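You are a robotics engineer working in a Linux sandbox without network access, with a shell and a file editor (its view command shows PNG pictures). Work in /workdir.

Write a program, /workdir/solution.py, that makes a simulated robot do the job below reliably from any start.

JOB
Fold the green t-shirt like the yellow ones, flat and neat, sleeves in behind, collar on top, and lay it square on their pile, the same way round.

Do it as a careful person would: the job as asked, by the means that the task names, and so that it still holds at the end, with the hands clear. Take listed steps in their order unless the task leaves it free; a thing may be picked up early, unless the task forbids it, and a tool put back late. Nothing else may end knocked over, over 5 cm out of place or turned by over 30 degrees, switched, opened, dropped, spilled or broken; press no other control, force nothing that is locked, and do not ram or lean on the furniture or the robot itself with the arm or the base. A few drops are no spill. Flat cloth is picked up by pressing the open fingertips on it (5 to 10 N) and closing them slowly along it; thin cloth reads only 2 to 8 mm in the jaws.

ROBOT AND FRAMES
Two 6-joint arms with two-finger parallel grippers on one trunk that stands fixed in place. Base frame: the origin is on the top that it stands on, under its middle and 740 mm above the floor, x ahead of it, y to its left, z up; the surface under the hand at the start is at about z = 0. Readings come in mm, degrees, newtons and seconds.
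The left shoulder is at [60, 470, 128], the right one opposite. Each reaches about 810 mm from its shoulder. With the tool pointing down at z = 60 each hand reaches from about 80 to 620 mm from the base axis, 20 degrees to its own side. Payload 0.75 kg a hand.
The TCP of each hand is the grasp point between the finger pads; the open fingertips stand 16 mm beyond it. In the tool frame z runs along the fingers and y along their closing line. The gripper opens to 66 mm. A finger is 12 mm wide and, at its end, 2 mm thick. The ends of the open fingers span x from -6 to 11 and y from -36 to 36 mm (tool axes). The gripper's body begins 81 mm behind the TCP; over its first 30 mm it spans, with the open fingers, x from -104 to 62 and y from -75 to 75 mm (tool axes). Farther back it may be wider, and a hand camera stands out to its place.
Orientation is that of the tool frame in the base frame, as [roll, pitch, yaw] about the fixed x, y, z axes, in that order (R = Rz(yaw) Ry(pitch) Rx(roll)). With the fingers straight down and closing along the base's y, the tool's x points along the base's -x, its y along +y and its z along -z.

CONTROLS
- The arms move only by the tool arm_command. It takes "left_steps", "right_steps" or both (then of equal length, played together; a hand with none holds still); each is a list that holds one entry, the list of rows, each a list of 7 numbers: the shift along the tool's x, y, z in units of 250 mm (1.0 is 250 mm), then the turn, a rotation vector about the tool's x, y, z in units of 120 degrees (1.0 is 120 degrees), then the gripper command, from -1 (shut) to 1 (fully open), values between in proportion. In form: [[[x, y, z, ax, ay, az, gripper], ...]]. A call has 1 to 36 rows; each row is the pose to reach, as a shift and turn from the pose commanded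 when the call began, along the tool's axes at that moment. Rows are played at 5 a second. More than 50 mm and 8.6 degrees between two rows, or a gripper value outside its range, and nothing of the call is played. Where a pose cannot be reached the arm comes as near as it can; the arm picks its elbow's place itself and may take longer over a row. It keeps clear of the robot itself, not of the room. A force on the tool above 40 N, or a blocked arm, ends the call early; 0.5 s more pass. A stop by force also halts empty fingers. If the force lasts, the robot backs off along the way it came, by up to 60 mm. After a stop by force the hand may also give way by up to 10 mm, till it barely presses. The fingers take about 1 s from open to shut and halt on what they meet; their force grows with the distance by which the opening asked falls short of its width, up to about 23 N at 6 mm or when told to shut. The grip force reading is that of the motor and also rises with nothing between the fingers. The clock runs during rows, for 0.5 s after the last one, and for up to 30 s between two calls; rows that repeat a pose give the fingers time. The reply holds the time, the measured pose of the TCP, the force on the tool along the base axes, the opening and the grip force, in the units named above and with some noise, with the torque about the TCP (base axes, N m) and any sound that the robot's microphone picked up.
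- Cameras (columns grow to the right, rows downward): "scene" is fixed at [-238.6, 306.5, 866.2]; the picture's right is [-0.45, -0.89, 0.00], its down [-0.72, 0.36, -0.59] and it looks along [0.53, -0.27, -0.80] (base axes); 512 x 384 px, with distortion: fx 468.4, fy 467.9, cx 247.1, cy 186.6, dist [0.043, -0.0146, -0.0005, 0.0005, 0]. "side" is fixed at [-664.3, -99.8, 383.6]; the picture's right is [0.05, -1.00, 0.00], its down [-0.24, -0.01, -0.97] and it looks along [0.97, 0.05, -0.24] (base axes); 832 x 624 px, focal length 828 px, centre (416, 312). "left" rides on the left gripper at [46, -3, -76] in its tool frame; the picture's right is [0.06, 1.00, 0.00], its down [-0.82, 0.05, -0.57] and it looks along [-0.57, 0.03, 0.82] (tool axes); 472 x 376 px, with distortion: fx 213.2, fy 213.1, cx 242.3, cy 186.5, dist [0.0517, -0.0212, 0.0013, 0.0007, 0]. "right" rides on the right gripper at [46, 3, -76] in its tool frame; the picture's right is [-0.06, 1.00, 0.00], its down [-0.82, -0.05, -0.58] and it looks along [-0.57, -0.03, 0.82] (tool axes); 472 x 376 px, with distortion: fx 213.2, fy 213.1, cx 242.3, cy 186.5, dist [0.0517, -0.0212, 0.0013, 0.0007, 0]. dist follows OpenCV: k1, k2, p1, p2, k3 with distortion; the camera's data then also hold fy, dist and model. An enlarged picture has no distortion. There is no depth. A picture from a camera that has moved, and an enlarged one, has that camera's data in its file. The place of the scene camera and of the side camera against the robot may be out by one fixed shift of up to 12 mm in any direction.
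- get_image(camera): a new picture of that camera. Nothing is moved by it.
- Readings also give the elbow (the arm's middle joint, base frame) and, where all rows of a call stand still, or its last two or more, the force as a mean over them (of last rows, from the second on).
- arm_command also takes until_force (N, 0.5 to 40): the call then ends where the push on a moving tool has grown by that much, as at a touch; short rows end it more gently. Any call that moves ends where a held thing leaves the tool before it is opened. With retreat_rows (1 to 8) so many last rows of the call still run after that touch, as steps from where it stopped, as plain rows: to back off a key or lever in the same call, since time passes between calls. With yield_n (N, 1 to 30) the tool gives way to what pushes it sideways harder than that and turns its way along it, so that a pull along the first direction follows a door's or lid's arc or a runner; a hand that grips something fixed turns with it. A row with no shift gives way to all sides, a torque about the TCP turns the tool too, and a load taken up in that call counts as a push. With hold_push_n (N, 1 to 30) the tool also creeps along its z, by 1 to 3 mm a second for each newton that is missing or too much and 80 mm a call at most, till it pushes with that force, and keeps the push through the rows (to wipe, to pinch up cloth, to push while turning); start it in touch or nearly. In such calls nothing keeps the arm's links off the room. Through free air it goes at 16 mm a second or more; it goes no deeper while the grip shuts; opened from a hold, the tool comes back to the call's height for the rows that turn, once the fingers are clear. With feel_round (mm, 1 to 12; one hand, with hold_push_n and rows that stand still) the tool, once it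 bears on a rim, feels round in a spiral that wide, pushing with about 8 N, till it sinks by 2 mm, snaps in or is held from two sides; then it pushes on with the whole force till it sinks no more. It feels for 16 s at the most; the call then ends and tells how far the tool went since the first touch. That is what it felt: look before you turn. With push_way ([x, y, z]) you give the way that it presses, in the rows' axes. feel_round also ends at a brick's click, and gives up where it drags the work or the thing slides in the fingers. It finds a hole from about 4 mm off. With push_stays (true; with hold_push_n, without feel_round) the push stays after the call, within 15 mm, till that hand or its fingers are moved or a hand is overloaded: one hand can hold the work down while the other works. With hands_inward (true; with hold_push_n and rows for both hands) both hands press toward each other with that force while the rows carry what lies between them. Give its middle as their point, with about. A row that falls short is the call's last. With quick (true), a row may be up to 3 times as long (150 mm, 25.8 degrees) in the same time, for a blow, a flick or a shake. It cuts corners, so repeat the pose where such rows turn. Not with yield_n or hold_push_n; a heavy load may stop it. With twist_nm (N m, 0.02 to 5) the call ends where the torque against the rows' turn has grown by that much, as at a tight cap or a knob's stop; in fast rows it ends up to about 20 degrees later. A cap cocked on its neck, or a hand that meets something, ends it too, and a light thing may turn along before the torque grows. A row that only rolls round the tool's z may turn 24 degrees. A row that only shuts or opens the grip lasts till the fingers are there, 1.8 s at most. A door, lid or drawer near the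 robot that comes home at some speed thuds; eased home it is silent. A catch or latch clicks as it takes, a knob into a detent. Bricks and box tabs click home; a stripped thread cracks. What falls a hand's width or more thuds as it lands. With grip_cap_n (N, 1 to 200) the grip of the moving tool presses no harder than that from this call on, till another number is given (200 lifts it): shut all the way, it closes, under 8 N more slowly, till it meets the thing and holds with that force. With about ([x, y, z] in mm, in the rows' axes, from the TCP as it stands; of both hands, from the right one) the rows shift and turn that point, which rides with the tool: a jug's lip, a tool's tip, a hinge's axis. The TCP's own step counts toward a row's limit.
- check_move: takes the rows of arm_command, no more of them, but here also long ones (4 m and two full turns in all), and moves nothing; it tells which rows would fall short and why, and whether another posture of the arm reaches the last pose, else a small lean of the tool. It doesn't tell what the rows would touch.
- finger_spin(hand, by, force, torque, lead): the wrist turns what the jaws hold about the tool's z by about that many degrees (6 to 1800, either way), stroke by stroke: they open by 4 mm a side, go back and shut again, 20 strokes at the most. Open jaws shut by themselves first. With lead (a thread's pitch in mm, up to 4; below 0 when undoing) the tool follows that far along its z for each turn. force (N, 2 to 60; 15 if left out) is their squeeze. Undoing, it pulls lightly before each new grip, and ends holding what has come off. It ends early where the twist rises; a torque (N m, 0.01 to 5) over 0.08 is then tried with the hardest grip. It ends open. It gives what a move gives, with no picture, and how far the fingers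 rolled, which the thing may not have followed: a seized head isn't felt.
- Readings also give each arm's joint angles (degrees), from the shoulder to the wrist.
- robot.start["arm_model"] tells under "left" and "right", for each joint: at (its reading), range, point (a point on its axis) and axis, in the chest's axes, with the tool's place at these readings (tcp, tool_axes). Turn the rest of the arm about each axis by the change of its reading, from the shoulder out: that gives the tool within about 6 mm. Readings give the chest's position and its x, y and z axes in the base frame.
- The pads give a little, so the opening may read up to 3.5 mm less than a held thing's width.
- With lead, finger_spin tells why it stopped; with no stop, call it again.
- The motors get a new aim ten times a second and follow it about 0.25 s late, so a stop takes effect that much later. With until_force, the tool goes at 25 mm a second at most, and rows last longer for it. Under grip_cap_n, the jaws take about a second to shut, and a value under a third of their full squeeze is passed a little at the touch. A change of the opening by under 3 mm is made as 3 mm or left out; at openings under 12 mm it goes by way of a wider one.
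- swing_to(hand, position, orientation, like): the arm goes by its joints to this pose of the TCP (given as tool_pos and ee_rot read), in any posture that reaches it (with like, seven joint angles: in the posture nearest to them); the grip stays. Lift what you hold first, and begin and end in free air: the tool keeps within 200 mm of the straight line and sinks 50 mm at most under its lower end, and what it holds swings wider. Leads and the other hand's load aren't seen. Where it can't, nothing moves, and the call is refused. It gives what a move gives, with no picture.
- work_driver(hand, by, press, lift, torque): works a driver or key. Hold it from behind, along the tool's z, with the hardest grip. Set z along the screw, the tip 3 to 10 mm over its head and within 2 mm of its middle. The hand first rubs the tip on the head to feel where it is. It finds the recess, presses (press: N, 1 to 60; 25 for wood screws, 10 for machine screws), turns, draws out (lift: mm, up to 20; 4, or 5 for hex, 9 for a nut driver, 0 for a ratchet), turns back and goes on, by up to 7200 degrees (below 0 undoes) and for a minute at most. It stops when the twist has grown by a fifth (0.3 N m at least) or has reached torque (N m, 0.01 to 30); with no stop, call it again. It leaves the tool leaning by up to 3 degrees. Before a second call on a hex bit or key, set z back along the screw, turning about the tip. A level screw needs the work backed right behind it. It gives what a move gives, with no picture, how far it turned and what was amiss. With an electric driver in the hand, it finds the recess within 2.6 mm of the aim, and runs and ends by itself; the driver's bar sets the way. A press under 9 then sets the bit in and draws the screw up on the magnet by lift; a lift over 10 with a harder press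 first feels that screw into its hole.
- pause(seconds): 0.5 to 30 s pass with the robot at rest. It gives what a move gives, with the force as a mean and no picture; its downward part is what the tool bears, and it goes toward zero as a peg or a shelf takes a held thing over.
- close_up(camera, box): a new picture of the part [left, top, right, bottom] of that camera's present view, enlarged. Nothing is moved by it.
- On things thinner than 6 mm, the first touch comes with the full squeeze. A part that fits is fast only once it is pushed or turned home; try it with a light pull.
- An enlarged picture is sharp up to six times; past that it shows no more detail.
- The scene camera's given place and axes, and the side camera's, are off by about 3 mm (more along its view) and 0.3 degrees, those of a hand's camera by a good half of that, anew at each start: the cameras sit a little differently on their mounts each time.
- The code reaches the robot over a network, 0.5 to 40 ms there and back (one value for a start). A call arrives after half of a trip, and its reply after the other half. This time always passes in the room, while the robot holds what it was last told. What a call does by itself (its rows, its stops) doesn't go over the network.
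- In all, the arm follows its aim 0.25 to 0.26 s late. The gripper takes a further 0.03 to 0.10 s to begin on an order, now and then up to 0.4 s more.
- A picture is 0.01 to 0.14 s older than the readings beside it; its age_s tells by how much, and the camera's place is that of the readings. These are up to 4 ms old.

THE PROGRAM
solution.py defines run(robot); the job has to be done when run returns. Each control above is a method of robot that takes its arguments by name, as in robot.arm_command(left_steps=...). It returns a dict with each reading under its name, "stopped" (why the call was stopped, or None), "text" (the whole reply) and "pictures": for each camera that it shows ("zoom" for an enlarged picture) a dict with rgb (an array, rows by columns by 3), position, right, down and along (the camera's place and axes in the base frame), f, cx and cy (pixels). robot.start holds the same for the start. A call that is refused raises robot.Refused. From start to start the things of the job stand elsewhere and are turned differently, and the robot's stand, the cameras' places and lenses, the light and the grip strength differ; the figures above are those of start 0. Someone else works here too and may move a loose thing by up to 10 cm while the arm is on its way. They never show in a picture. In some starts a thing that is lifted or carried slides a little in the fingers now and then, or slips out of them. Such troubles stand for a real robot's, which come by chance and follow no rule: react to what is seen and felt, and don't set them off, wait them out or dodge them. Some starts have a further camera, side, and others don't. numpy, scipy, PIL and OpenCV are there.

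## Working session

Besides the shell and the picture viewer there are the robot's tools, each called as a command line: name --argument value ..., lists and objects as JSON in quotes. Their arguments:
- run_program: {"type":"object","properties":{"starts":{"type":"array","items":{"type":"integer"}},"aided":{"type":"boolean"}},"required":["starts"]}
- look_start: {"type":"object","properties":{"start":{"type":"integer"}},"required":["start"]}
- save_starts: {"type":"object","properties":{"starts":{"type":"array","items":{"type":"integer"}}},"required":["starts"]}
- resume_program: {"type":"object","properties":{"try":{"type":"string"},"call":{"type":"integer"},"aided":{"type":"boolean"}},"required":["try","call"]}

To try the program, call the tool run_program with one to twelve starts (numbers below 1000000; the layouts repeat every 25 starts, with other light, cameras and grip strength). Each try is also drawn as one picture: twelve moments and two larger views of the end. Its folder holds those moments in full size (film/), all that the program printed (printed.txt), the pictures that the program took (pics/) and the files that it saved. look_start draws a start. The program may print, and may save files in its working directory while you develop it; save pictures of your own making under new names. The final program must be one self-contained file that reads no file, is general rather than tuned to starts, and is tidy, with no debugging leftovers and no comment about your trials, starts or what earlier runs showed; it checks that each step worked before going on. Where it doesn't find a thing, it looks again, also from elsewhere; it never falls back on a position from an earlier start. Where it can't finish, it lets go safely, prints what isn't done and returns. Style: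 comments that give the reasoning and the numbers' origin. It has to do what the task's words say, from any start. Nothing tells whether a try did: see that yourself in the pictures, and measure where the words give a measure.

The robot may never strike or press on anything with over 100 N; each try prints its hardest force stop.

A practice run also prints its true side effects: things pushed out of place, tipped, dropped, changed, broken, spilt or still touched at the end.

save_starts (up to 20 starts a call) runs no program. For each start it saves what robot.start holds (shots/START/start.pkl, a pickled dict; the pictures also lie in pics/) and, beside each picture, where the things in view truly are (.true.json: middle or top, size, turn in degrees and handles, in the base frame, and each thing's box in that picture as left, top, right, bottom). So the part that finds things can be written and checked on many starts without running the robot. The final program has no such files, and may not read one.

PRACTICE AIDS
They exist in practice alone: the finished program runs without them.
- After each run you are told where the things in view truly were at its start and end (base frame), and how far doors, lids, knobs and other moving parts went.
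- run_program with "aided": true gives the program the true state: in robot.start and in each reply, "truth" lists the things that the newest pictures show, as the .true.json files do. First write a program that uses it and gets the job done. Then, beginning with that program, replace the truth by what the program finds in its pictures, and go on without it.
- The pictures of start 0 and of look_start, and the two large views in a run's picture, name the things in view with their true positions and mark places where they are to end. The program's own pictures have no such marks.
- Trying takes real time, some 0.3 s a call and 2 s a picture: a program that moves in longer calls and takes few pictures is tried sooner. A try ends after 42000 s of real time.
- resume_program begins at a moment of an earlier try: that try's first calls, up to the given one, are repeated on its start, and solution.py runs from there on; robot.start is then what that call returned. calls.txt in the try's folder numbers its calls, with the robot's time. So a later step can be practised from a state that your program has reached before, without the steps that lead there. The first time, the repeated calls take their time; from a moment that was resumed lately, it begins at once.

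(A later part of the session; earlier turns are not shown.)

View /workdir/view/sheet.jpg

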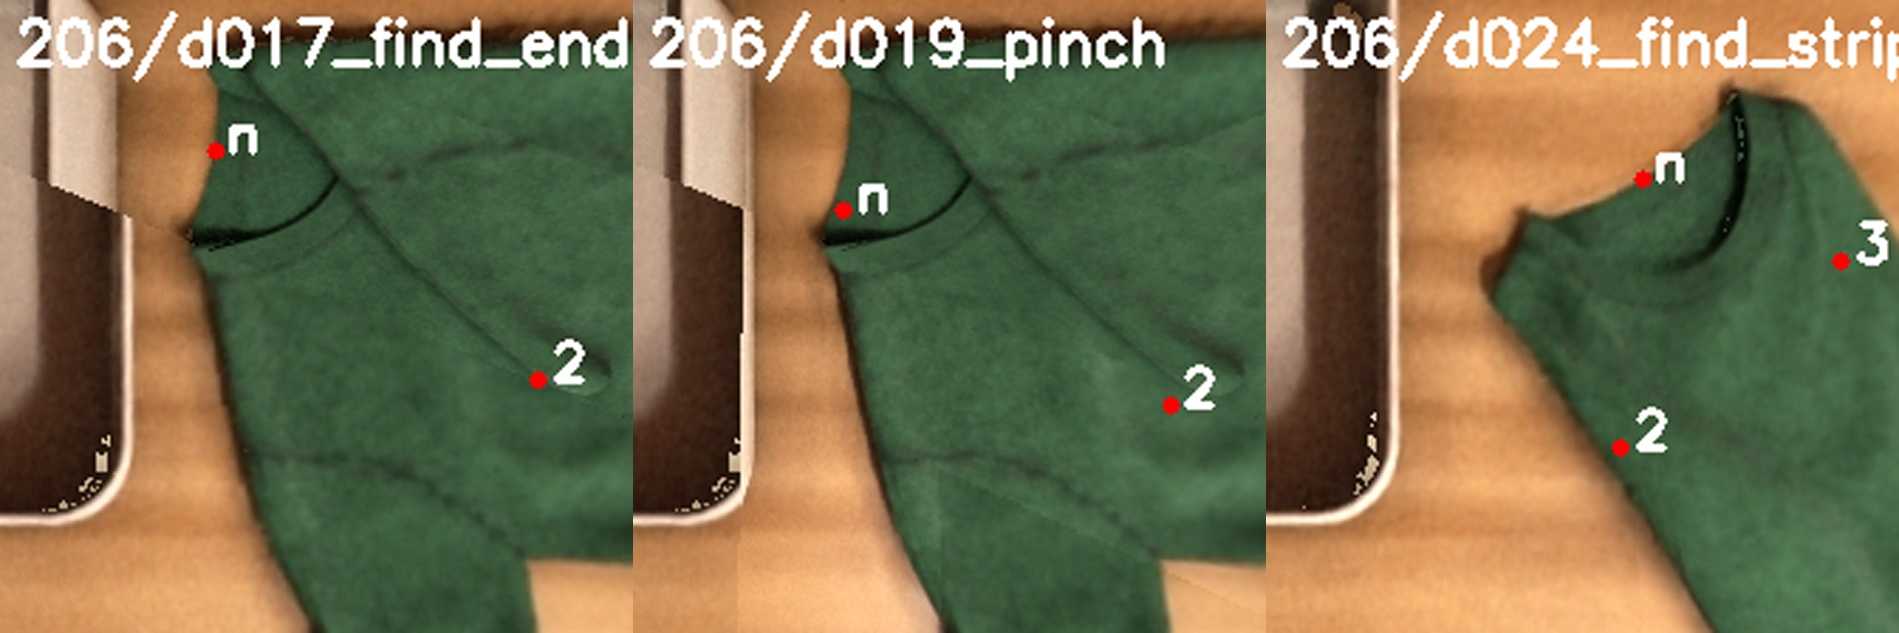

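```bash
cd /workdir; ls; wc -l src/*.py dev/*.py tools/*; cat src/a_head.py src/b_kin.py src/c_arms.py
```

```text
dev
exp
old
pics
runs
shots
solution.py
src
start0
tools
view
    68 src/a_head.py
    72 src/b_kin.py
   129 src/c_arms.py
   161 src/d_view.py
   173 src/e_see.py
    87 src/f_room.py
   247 src/g_skills.py
    86 src/h_shirt.py
   265 src/i_job.py
    24 dev/aided1.py
    89 dev/hooks.py
     9 dev/var1.py
    13 dev/var2.py
    77 tools/ba.py
     5 tools/build.py
    31 tools/cam.py
     3 tools/colours.py
    30 tools/dry.py
     2 tools/kin_all.sh
     4 tools/lib.py
    17 tools/montage.py
    16 tools/nips.py
    13 tools/pick.py
    30 tools/places.py
    11 tools/rec.py
    47 tools/sfm.py
    11 tools/sheet.py
    13 tools/shots.py
   148 tools/sim.py
     3 tools/story.sh
    15 tools/templ.py
    21 tools/top.py
     7 tools/truth.py
  1927 total
"""Fold the green t-shirt like the yellow ones and lay it on their pile.

Units: mm, degrees, base frame.
"""
import contextlib
import itertools

import cv2
import numpy as np
from scipy import ndimage, optimize, special
from scipy.spatial.transform import Rotation as Rot

HANDS = L, R = 'left', 'right'
SIDE, OTHER = {L: 1, R: -1}, {L: R, R: L}


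class Setback(Exception):
    """A step did not work; the shirt has to be looked at anew."""


class Blocked(Setback):
    """A move was not begun, because it is out of reach or its way is not free."""


def unit(degrees):
    return np.array([np.cos(np.radians(degrees)), np.sin(np.radians(degrees))])


def heading(v):
    return float(np.degrees(np.arctan2(v[1], v[0])))


def wrap(degrees, period=360):
    return (degrees + period / 2) % period - period / 2


def norm(v):
    return np.linalg.norm(v, axis=-1)


def at(xy, z):
    return np.array([xy[0], xy[1], z], float)


def placed(points, origin, turn):
    """Plane points, turned about zero and then shifted to origin."""
    c, s = unit(turn)
    return np.asarray(points, float) @ np.array([[c, s], [-s, c]]) + origin



def along(points, spacing=8.):
    """Evenly spread points on a line through the given ones."""
    return np.vstack([np.linspace(a, b, int(norm(np.subtract(b, a)) / spacing) + 1, endpoint=False)
                      for a, b in zip(points, points[1:])])


class Lie:
    """How a thing lies: the origin and heading of its own frame on the table."""

    def __init__(self, origin, turn):
        self.origin, self.turn = origin, turn

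    def world(self, points):
        return placed(points, self.origin, self.turn)

    def own(self, points):
        return placed(points - self.origin, 0, -self.turn)

# ---------------------------------------------------------------- kinematics
# Lengths and joint ranges are those of robot.start["arm_model"]. The upper arm is bent, so the
# line from shoulder to elbow leans 11.3 degrees more than the shoulder joint reads.
SHOULDER = {h: np.array([60., 470. * SIDE[h], 128.]) for h in HANDS}
UPPER_ARM, FOREARM, HAND, CRANK = 305.9, 300., 200., 11.3
# The elbow is kept 20 degrees short of straight, where the arm would crawl.
JOINT_MIN = np.array([-175, -104, 22, -175, -105, -175])
JOINT_MAX = np.array([175, 70, 178, 175, 126, 175])
OPEN, FINGERTIP = 66., 16.    # full opening; how far the fingertips stand beyond the TCP


def rot_y(degrees):
    c, s = unit(degrees)
    return np.array([[c, 0, s], [0, 1, 0], [-s, 0, c]])


def rot_z(degrees):
    c, s = unit(degrees)
    return np.array([[c, -s, 0], [s, c, 0], [0, 0, 1]])


def forward(hand, q):
    """TCP and tool axes (as columns) at the joint angles q."""
    base = rot_z(q[0])
    fore = base @ rot_y(q[1] + q[2])
    axes = fore @ rot_z(q[3]) @ rot_y(q[4]) @ rot_z(q[5])
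    elbow = SHOULDER[hand] + UPPER_ARM * (base @ rot_y(q[1] + CRANK))[:, 2]
    return elbow + FOREARM * fore[:, 2] + HAND * axes[:, 2], axes


def inverse(hand, pos, axes):
    """Joint angles (elbow up) for a pose of the TCP, or None where it is out of reach."""
    wrist = pos - HAND * axes[:, 2] - SHOULDER[hand]
    out = np.hypot(wrist[0], wrist[1])
    span = np.hypot(out, wrist[2])
    if not 60 < span < UPPER_ARM + FOREARM:
        return None
    at_shoulder = np.arccos((UPPER_ARM ** 2 + span ** 2 - FOREARM ** 2) / (2 * UPPER_ARM * span))
    at_elbow = np.arccos((UPPER_ARM ** 2 + FOREARM ** 2 - span ** 2) / (2 * UPPER_ARM * FOREARM))
    q0 = heading(wrist)
    q1 = np.degrees(np.arctan2(out, wrist[2]) - at_shoulder) - CRANK
    q2 = 180 - np.degrees(at_elbow) + CRANK
    rest = (rot_z(q0) @ rot_y(q1 + q2)).T @ axes
    q3 = wrap(heading(rest[:2, 2]), 180)
    rest = rot_z(q3).T @ rest
    return np.array([q0, q1, q2, q3, heading(rest[[2, 0], 2]), heading(rest[1, [1, 0]])])


def in_reach(q):
    """Whether these joint angles exist and keep 2 degrees off the stops."""
    return q is not None and min((q - JOINT_MIN).min(), (JOINT_MAX - q).min()) > 2


def joint_angles(hand, reading):
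    """The six moving joints as forward() counts them; the left arm's rolls read mirrored."""
    q = np.array(reading[hand + '_joint angles'], float)[[0, 1, 3, 4, 5, 6]]
    q[[0, 3, 5]] *= -SIDE[hand]
    return q


def azimuth(hand, pos):
    return heading(np.subtract(pos[:2], SHOULDER[hand][:2]))


def turned(axes, rotvec_degrees):
    return cv2.Rodrigues(np.radians(np.float64(rotvec_degrees)))[0] @ axes


def tool_axes(yaw, lean=(0, 0)):
    """Fingers down and closing across the heading yaw, then leant by so many degrees to x and y."""
    return turned(rot_z(yaw) @ rot_y(180), (lean[1], -lean[0], 0))

# -------------------------------------------------------------------- moving
class Pose:
    """Where a hand's fingertips are to be, its yaw and lean (see tool_axes), and its opening."""

    def __init__(self, tip, yaw, lean=(0, 0), opening=OPEN):
        self.tip, self.lean = np.array(tip, float), np.array(lean, float)
        self.yaw, self.opening = yaw, opening

    def but(self, **changes):
        return Pose(**{**vars(self), **changes})

    def moved(self, xy=(0, 0), z=0., **changes):
        return self.but(tip=self.tip + at(xy, z), **changes)

    def toward(self, other, part):
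        return Pose(**{k: v + (vars(other)[k] - v) * part for k, v in vars(self).items()})


class Arms:
    """Moves the hands through poses of the base frame and keeps track of what was commanded."""

    def __init__(self, robot):
        self.robot, self.reading = robot, robot.start
        self.offsets, self.room = {h: np.zeros(6) for h in HANDS}, None
        self.commanded = {h: self.read_pose(h) for h in HANDS}
        self.pose = {h: Pose(self.tip(h), heading(-self.commanded[h][1][:2, 0]), opening=self.width(h))
                     for h in HANDS}

    def read_pose(self, hand):
        return (np.array(self.reading[hand + '_tool_pos'], float),
                Rot.from_euler('xyz', self.reading[hand + '_ee_rot'], degrees=True).as_matrix())

    def tip(self, hand):
        """Where the fingertips truly are: the reading, corrected by the joints' offsets."""
        q = joint_angles(hand, self.reading)
        tcp, axes = forward(hand, q + self.offsets[hand])
        return self.read_pose(hand)[0] + tcp - forward(hand, q)[0] + FINGERTIP * axes[:, 2]

    def width(self, hand):
        return self.reading[hand + '_gripper_width']

    def holds(self, hand):
        """Empty jaws shut to 0.0; the thinnest pinch of cloth reads over a millimetre."""
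        return self.pose[hand].opening == 0 and self.width(hand) > 0.6

    def body(self, hand):
        return body(hand, joint_angles(hand, self.reading) + self.offsets[hand])

    def clearance(self, bodies):
        gaps = [self.room.clearance(balls) for balls in bodies.values()] if self.room else []
        return min([gap_between(*bodies.values())] + gaps)

    def joints_for(self, hand, pose, most_tilt=130):
        """Joint readings for a pose. High or far poses are reached by tilting the tool outward."""
        upright, across = tool_axes(pose.yaw, pose.lean), at(unit(azimuth(hand, pose.tip) - 90), 0)
        swing = turned(np.eye(3), 3 * across)
        axes = upright
        for _ in range(0, most_tilt + 1, 3):
            q = inverse(hand, pose.tip - FINGERTIP * axes[:, 2], axes)
            if q is not None and in_reach(q - self.offsets[hand]):
                return q - self.offsets[hand]
            axes = swing @ axes
        return None

    def move(self, *legs, step=45.):
        """Go through the legs (hand -> Pose; 'step' -> mm a row) on straight lines, both hands at once."""
        hands = [h for h in HANDS if any(h in leg for leg in legs)]
        if not hands:
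            return
        now, aims = dict(self.pose), []
        for leg in legs:
            end = {h: leg.get(h, now[h]) for h in hands}
            count = max(max(norm(end[h].tip - now[h].tip) / leg.get('step', step),
                            norm(at(end[h].lean - now[h].lean, end[h].yaw - now[h].yaw)) / 7.5)
                        for h in hands)
            count = max(int(np.ceil(count)), 1)
            aims += [{h: now[h].toward(end[h], k / count) for h in hands} for k in range(1, count + 1)]
            now = end
        rows = self.rows_for(aims)
        for first in range(0, len(rows), 36):
            self.play(rows[first:first + 36])

    def rows_for(self, aims):
        """hand -> (TCP, axes, Pose) for each row, with rows added where a step would be too long."""
        rows, last = [], dict(self.commanded)
        bodies = {h: self.body(h) for h in HANDS}
        # A hand that is already too close to something may still move away from it.
        least = min(self.clearance(bodies) - 5, -5)
        for aim in aims:
            goal = {}
            for hand, pose in aim.items():
                q = self.joints_for(hand, pose)
                if q is None:
                    raise Blocked(f'the {hand} hand cannot reach {pose.tip.round()}')
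                goal[hand], bodies[hand] = forward(hand, q), body(hand, q + self.offsets[hand])
            if self.clearance(bodies) < least:
                raise Blocked('the way of a hand is not free')
            shift = {h: goal[h][0] - last[h][0] for h in aim}
            turn = {h: Rot.from_matrix(goal[h][1] @ last[h][1].T).as_rotvec(degrees=True) for h in aim}
            count = 1 + int(max(max(norm(shift[h]) / 49.5, norm(turn[h]) / 8.5) for h in aim))
            for part in np.arange(1, count + 1) / count:
                rows.append({h: (last[h][0] + part * shift[h], turned(last[h][1], part * turn[h]), aim[h])
                             for h in aim})
            last = goal
        return rows

    def play(self, rows):
        steps = {}
        for hand in rows[0]:
            origin, frame = self.commanded[hand]
            steps[hand + '_steps'] = [[
                [*map(float, frame.T @ (pos - origin) / 250),
                 *map(float, Rot.from_matrix(frame.T @ axes).as_rotvec(degrees=True) / 120),
                 float(np.clip(2 * pose.opening / OPEN - 1, -1, 1))]
                for pos, axes, pose in (row[hand] for row in rows)]]
        self.reading = self.robot.arm_command(**steps)
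        # Lag and friction leave a hand up to 30 mm off its aim; more than that is a row that fell short.
        short = ('out of reach' in self.reading['text']
                 or max(norm(self.read_pose(h)[0] - rows[-1][h][0]) for h in rows[0]) > 45)
        if not (self.reading['stopped'] or short):
            for hand, (pos, axes, pose) in rows[-1].items():
                self.commanded[hand], self.pose[hand] = (pos, axes), pose
            return
        reached = min(rows, key=lambda row: sum(norm(self.read_pose(h)[0] - row[h][0]) for h in row))
        for hand in reached:
            self.commanded[hand] = self.read_pose(hand)
            self.pose[hand] = reached[hand][2].but(tip=self.tip(hand))
        raise Setback(self.reading['stopped'] or 'a hand fell short of its aim')
```

```bash
cd /workdir; cat src/d_view.py src/e_see.py
```

```text
# ------------------------------------------------------------------- cameras
class View:
    """One picture and the place of its camera."""

    def __init__(self, camera, picture, reading):
        self.camera, self.rgb = camera, picture['rgb']
        self.focal = np.array([picture['f'], picture.get('fy') or picture['f']], float)
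        self.centre = np.array([picture['cx'], picture['cy']], float)
        self.dist = np.array(np.zeros(5) if picture.get('dist') is None else picture['dist'], float)
        self.given = (np.array(picture['position'], float),
                      np.array([picture[k] for k in ('right', 'down', 'along')], float).T)
        self.pos, self.axes = self.given
        self.clear = np.ones(self.rgb.shape[:2], np.uint8)
        if camera in HANDS:
            self.joints = joint_angles(camera, reading)
            tcp, tool = forward(camera, self.joints)
            self.mount = tool.T @ (self.pos - tcp), tool.T @ self.axes
            self.hide_fingers(reading[camera + '_gripper_width'])

    def hide_fingers(self, opening):
        """Blank the hand's own fingers: two wedges from the fingertips to the picture's rim."""
        rows, cols = self.clear.shape
        offset, axes = self.mount
        for side in (-1, 1):
            tip = (np.array([0, side * (opening / 2 - 7), 16]) - offset) @ axes
            u, v = tip[:2] / tip[2] * self.focal + self.centre - (0, 26)
            inner = u + side * 0.3 * (rows - v) * (opening > 15)
            wedge = [(u, v), (u + side * cols, v + 10), (u + side * cols, rows), (inner, rows)]
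            cv2.fillPoly(self.clear, [np.int32(wedge)], 0)

    def correct(self, error):
        """Place the camera by its error: turn (3), shift (3) and the arm's joint offsets (6)."""
        pos, axes = self.given
        if self.camera in HANDS:
            tcp, tool = forward(self.camera, self.joints + error[6:])
            pos, axes = tcp + tool @ self.mount[0], tool @ self.mount[1]
        self.pos = pos + axes @ error[3:6]
        self.axes = axes @ turned(np.eye(3), error[:3])

    def pixels(self, points):
        """Where points show in the picture; far outside it for those that are not in view."""
        p = ((points - self.pos) @ self.axes).astype(np.float32)
        depth = np.maximum(p[..., 2], 1)
        x, y = p[..., 0] / depth, p[..., 1] / depth
        r2 = np.minimum(x * x + y * y, 9)
        k1, k2, p1, p2, k3 = self.dist.astype(np.float32)
        gain = 1 + r2 * (k1 + r2 * (k2 + r2 * k3))
        uv = np.stack([x * gain + 2 * p1 * x * y + p2 * (r2 + 2 * x * x),
                       y * gain + 2 * p2 * x * y + p1 * (r2 + 2 * y * y)], -1)
        uv = (uv * self.focal + self.centre).astype(np.float32)
        uv[(p[..., 2] < 1) | (r2 > 2.6)] = -1000    # beyond the corners the lens model folds back
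        return uv

    def rays(self, uv):
        """Unit rays through pixels, in the camera's own axes."""
        matrix = np.array([[self.focal[0], 0, self.centre[0]],
                           [0, self.focal[1], self.centre[1]], [0, 0, 1]])
        xy = cv2.undistortPoints(np.float64(uv).reshape(-1, 1, 2), matrix, self.dist).reshape(-1, 2)
        ray = np.c_[xy, np.ones(len(xy))]
        return ray / norm(ray)[:, None]

    def sample(self, points):
        """The colours at a grid of points, and which of these points are in the clear picture."""
        uv = self.pixels(points)
        rgb = cv2.remap(self.rgb, uv, None, cv2.INTER_LINEAR, borderMode=cv2.BORDER_REPLICATE)
        return rgb.astype(np.float32), cv2.remap(self.clear, uv, None, cv2.INTER_NEAREST) > 0


def plane(xs, ys, zs):
    """A grid of points; one of the three coordinates is a single number."""
    return np.stack(np.meshgrid(xs, ys, zs, indexing='ij'), -1).squeeze().astype(np.float32)


def landmarks(view, grid):
    """SIFT features of a view that is first flattened on a plane, so that all views look alike."""
    rgb, seen = view.sample(grid)
    seen = cv2.erode(np.uint8(seen & (rgb.max(-1) > 40)), np.ones((7, 7), np.uint8))
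    # Blue shows wood grain and mortar best; the logarithm evens out the cameras' brightness.
    grey = np.uint8(np.clip(70 * np.log(rgb @ np.float32([.15, .3, .75]) + 10) - 140, 0, 255))
    keys, looks = cv2.SIFT_create(600, contrastThreshold=0.008).detectAndCompute(grey, seen)
    if len(keys) < 3:
        return None
    spots = np.float32([k.pt for k in keys])[:, None]
    points = cv2.remap(grid, spots, None, cv2.INTER_LINEAR)[:, 0]
    return points, view.rays(view.pixels(points)), looks


def matches(views, grid, gate):
    """Pairs of like features at most gate apart on the plane: view, view, ray, ray in each row."""
    marks = [(i, m) for i, m in enumerate(landmarks(v, grid) for v in views) if m]
    found = [np.zeros((0, 8))]
    for n, (i, (points_i, rays_i, looks_i)) in enumerate(marks):
        for j, (points_j, rays_j, looks_j) in marks[:n]:
            unlike = (looks_i ** 2).sum(1)[:, None] + (looks_j ** 2).sum(1) - 2 * looks_i @ looks_j.T
            apart = (points_i ** 2).sum(1)[:, None] + (points_j ** 2).sum(1) - 2 * points_i @ points_j.T
            unlike[apart > gate ** 2] = 1e6
            best = unlike.argmin(1)
            first, second = np.partition(unlike, 1, axis=1)[:, :2].T
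            # Lowe's ratio test (0.7, squared), and each must be the other's best match.
            ok = (first < 0.5 * second) & (first < 220 ** 2)
            ok &= unlike.argmin(0)[best] == np.arange(len(best))
            found.append(np.c_[np.tile((i, j), (ok.sum(), 1)), rays_i[ok], rays_j[best[ok]]])
    return np.vstack(found)


def calibrate(views, wall):
    """Find each camera's error (see View.correct) by making all views agree with each other.

    The hands' cameras are turned by degrees against their readings, which is centimetres on the
    table. A constant offset in each joint explains that, and it tells where the fingers truly are.
    """
    cameras = sorted({v.camera for v in views})
    # Spreads to be expected: mounts as the robot's data give them, joints as far as they are off.
    hand = [.2] * 3 + [1.5] * 3 + [1.2, .7, .7, 3, 3, 4]
    fixed = [.25] * 3 + [5.] * 3
    spreads = [hand if c in HANDS else fixed for c in cameras]
    cuts, spread = np.cumsum([len(s) for s in spreads]), np.r_[np.concatenate(spreads), 30.]

    def apply(x):
        errors = dict(zip(cameras, np.split(x, cuts)))
        for view in views:
            view.correct(errors[view.camera])
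        return errors

    def misfit(x, pairs, on_wall):
        """How far, as an angle in hand-camera pixels, the two rays of each pair miss each other."""
        apply(x)
        pos, axes = np.array([v.pos for v in views]), np.array([v.axes for v in views])
        i, j = pairs[:, :2].astype(int).T
        a = np.einsum('nij,nj->ni', axes[i], pairs[:, 2:5])
        b = np.einsum('nij,nj->ni', axes[j], pairs[:, 5:8])
        base = pos[j] - pos[i]
        skew = (base * np.cross(a, b)).sum(1) / np.sqrt(
            (np.cross(base, a) ** 2 + np.cross(base, b) ** 2).sum(1) + 1)
        # Features on the wall must also meet in its plane; those on the table may be at any height.
        far_a = (wall + x[-1] - pos[i, 0]) / np.maximum(a[:, 0], .05)
        far_b = (wall + x[-1] - pos[j, 0]) / np.maximum(b[:, 0], .05)
        gap = (a * far_a[:, None] - b * far_b[:, None] - base)[:, 1:]
        gap *= (2 * np.clip(np.minimum(a[:, 0], b[:, 0]), .3, 1) / (far_a + far_b))[:, None]
        return 213 * np.where(on_wall[:, None], gap, np.c_[skew, 0 * skew])

    x = np.zeros(len(spread))
    # A second round on the corrected views needs only a narrow gate, which keeps like bricks apart.
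    for gate, scales in ((110, (20, 20, 10, 10, 5, 5, 3, 3, 2, 2)), (25, (3, 2, 1.5, 1.5, 1, 1))):
        apply(x)
        across = np.arange(-800, 800, 2.5)
        behind = matches(views, plane(wall + x[-1], across, np.arange(0, 600, 2.5)), gate)
        below = matches(views, plane(np.arange(-200, wall, 2.5), across, 10), gate + 15)
        pairs = np.vstack([behind, below])
        on_wall = np.arange(len(pairs)) < len(behind)
        for scale in scales:    # Gauss-Newton; false matches lose weight as the scale narrows
            miss = misfit(x, pairs, on_wall)
            slope = np.stack([(misfit(x + step, pairs, on_wall) - miss).ravel() / 1e-3
                              for step in 1e-3 * np.eye(len(x))], 1)
            weight = np.repeat((1 + (norm(miss) / scale) ** 2) ** -2, 2) / max(scale, 1.5) ** 2
            x -= np.linalg.solve(slope.T @ (slope * weight[:, None]) + np.diag(spread ** -2),
                                 slope.T @ (weight * miss.ravel()) + x / spread ** 2)
    agreeing = int((norm(misfit(x, pairs, on_wall)) < 1).sum())
    return apply(x), agreeing


# -------------------------------------------------------------------- seeing
CELL = 2.5    # mm; about what a hand camera resolves from 450 mm up
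MAP_X, MAP_Y = np.arange(-160, 800, CELL), np.arange(-560, 660, CELL)


def cells(points):
    """Row and column of plane points in a map of the table."""
    return (np.asarray(points, float) - (MAP_X[0], MAP_Y[0])) / CELL


def spots(mask):
    """The plane points of the set cells of a map."""
    return np.argwhere(mask) * CELL + (MAP_X[0], MAP_Y[0])


def outline_of(mask):
    return spots(mask & ~ndimage.binary_erosion(mask))


def lookup(table_map, points):
    return ndimage.map_coordinates(table_map, np.moveaxis(cells(points), -1, 0), order=1, mode='nearest')


def filled(polygon):
    mask = np.zeros((len(MAP_X), len(MAP_Y)), np.uint8)
    cv2.fillPoly(mask, [np.int32(np.round(16 * cells(polygon)[:, ::-1]))], 1, shift=4)
    return mask > 0


def signed_distance(mask):
    """mm to the outline of a mask, below zero inside it."""
    outside, inside = (cv2.distanceTransform(np.uint8(m), cv2.DIST_L2, cv2.DIST_MASK_PRECISE)
                       for m in (~mask, mask))
    return CELL * np.where(mask, .5 - inside, outside - .5)


def largest(mask, thinnest=3):
    """The largest patch of a mask, without holes and without parts thinner than so many cells."""
    mask = cv2.morphologyEx(np.uint8(mask), cv2.MORPH_OPEN, np.ones((thinnest, thinnest), np.uint8))
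    outlines = cv2.findContours(mask, cv2.RETR_EXTERNAL, cv2.CHAIN_APPROX_SIMPLE)[0]
    patch = np.zeros_like(mask)
    if outlines:
        cv2.drawContours(patch, [max(outlines, key=cv2.contourArea)], 0, 1, -1)
    return patch > 0


def tone(rgb):
    """Hue (0 red, 1 yellow), less its rise with brightness. It parts table, wall and yellow shirts."""
    return (rgb[..., 1] - rgb[..., 2]) / np.maximum(rgb[..., 0] - rgb[..., 2], 1) - 0.0016 * rgb[..., 0]


def saturation(rgb):
    return 1 - rgb.min(-1) / np.maximum(rgb.max(-1), 1)


def table_look(view):
    """Tone and saturation of the table in a view: cast and exposure differ from picture to picture."""
    rgb, seen = view.sample(plane(np.arange(-50, 560, 10), np.arange(-400, 400, 10), 0))
    wood = rgb[seen & (saturation(rgb) > .3) & (rgb[..., 0] > np.maximum(rgb[..., 1], 100))]
    # Below the median, since a part of these samples may lie on the yellow shirts.
    return (np.percentile(tone(wood), 40), np.median(saturation(wood))) if len(wood) > 50 else None


def greenness(rgb, table=None):
    """+1 on the shirt, -1 off it: nothing else on the table is more green than both red and blue."""
    excess = (rgb[..., 1] - np.maximum(rgb[..., 0], rgb[..., 2] + 3)) / (rgb[..., 1] + 10)
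    return np.clip(excess / 0.08, -1, 1)


def yellowness(rgb, table):
    """The yellow shirts' tone lies 0.13 to 0.2 above the table's; dark pixels have no sure tone."""
    score = np.clip((tone(rgb) - table[0] - 0.08) / 0.03, -1, 1)
    vivid = (saturation(rgb) > 0.65 * table[1]) & (rgb[..., 0] > np.maximum(rgb[..., 1], 110))
    return np.where(vivid, score, -1)


def paleness(rgb, table):
    """The basket has less than half the table's saturation."""
    return np.where((saturation(rgb) < 0.62 * table[1]) & (rgb[..., 0] >= rgb[..., 1] - 5), 1., -1.)


def bareness(rgb, table):
    """The wall's tone lies 0.12 below the table's, and the wall is darker."""
    return np.clip((tone(rgb) + 0.0016 * (rgb[..., 0] - 200) - table[0] + 0.12) / 0.04, -1, 1)


def fuse(views, measure, height):
    """A map of a measure (-1 to 1) on the level plane at that height; 0 where nothing was seen."""
    grid = plane(MAP_X, MAP_Y, height)
    total, weights = np.zeros(grid.shape[:2], np.float32), 1e-5
    for view in views:
        table = table_look(view)
        if table is None and measure is not greenness:
            continue
        rgb, seen = view.sample(grid)
        score = measure(rgb, table)
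        # The robot is black or dark grey: it hides the table rather than tells about it.
        bright = rgb.max(-1)
        robot = (bright < 30) | ((bright < 110) & (saturation(rgb) < .3)) | (rgb[..., 2] > rgb[..., 1])
        seen &= ~(robot & (score < .5))
        # Near and steep views count most: they are the sharpest and err least with height.
        ray = grid - np.float32(view.pos)
        far2 = (ray * ray).sum(-1)
        weight = seen * (view.focal[0] ** 2 * ray[..., 2] ** 4 / far2 ** 3) ** 1.5
        total, weights = total + weight * score, weights + weight
    return np.float32(total / weights)


def far_edge(views):
    """x of the table's far edge, where the wall begins."""
    profile = fuse(views, bareness, 0)[:, abs(MAP_Y + 80) < 260].mean(1)
    return MAP_X[np.cumsum(profile * (MAP_X > 350)).argmax()]


def shading(view, grid):
    """Fine shading without the overall brightness, and where it is in view."""
    rgb, seen = view.sample(grid)
    light = np.log(rgb.sum(-1) + 20)
    return cv2.GaussianBlur(light, (0, 0), 1) - cv2.GaussianBlur(light, (0, 0), 4), seen


class Pile:
    """The top yellow shirt: middle, heading of its collar, length, width and the height of its top."""

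    def __init__(self, views, known=None):
        self.top = known.top if known else 40.
        self.find_outline(views)
        if known:
            self.heading = known.heading + wrap(self.heading - known.heading, 180)
            return
        steep = [v for v in views if v.camera in HANDS
                 and norm(v.pos[:2] - self.middle) < 1.2 * (v.pos[2] - self.top)]
        self.top = max(np.arange(15., 100, 2), key=lambda z: self.agreement(steep, z))
        self.find_outline(views)
        # The collar is the only marked shading on the shirt.
        marks, count = 0, 1e-3
        for texture, seen in (shading(view, self.grid(self.top)) for view in steep):
            seen = ndimage.binary_erosion(seen, iterations=6, border_value=1)
            marks, count = marks + (abs(texture) * seen).sum(1), count + seen.sum(1)
        ends = np.array_split(marks / count, 3) if steep else [np.zeros(1)] * 3
        if ends[0].mean() > ends[2].mean():
            self.heading = wrap(self.heading + 180)

    def find_outline(self, views):
        yellow = fuse(views, yellowness, self.top)
        core = largest(cv2.GaussianBlur(yellow, (0, 0), 1) > 0, 15)
        # The core is free of streaks of light grain; the collar's tips lie within 15 mm of it.
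        points = spots(largest((yellow > 0) & (signed_distance(core) < 15)))
        if len(points) * CELL ** 2 < 100 ** 2:
            raise Setback('the yellow pile is not in view')
        _, size, turn = cv2.minAreaRect(np.float32(points))
        self.heading = wrap(turn + 90 * (size[1] > size[0]), 180)
        low, high = np.percentile(placed(points, 0, -self.heading), (.3, 99.7), axis=0)
        self.middle = placed((low + high) / 2, 0, self.heading)
        self.length, self.width = high - low + CELL

    def grid(self, height):
        """Points on the shirt, 25 mm in from its edges."""
        half = np.array([self.length, self.width]) / 2 - 25
        grid = plane(np.arange(-half[0], half[0], 1.5), np.arange(-half[1], half[1], 1.5), height)
        grid[..., :2] = placed(grid[..., :2], self.middle, self.heading)
        return grid

    def agreement(self, views, height):
        """How well the views' shading coincides at that height; it is best at the true top."""
        layers = [np.clip(texture, -.05, .05) * seen
                  for texture, seen in (shading(v, self.grid(height)) for v in views)]
        return (sum(layers) ** 2 - sum(layer ** 2 for layer in layers)).sum() if layers else 0

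    def outline(self, margin=0.):
        half = np.array([self.length, self.width]) / 2 + margin
        return placed(half * [(1, 1), (-1, 1), (-1, -1), (1, -1)], self.middle, self.heading)
```

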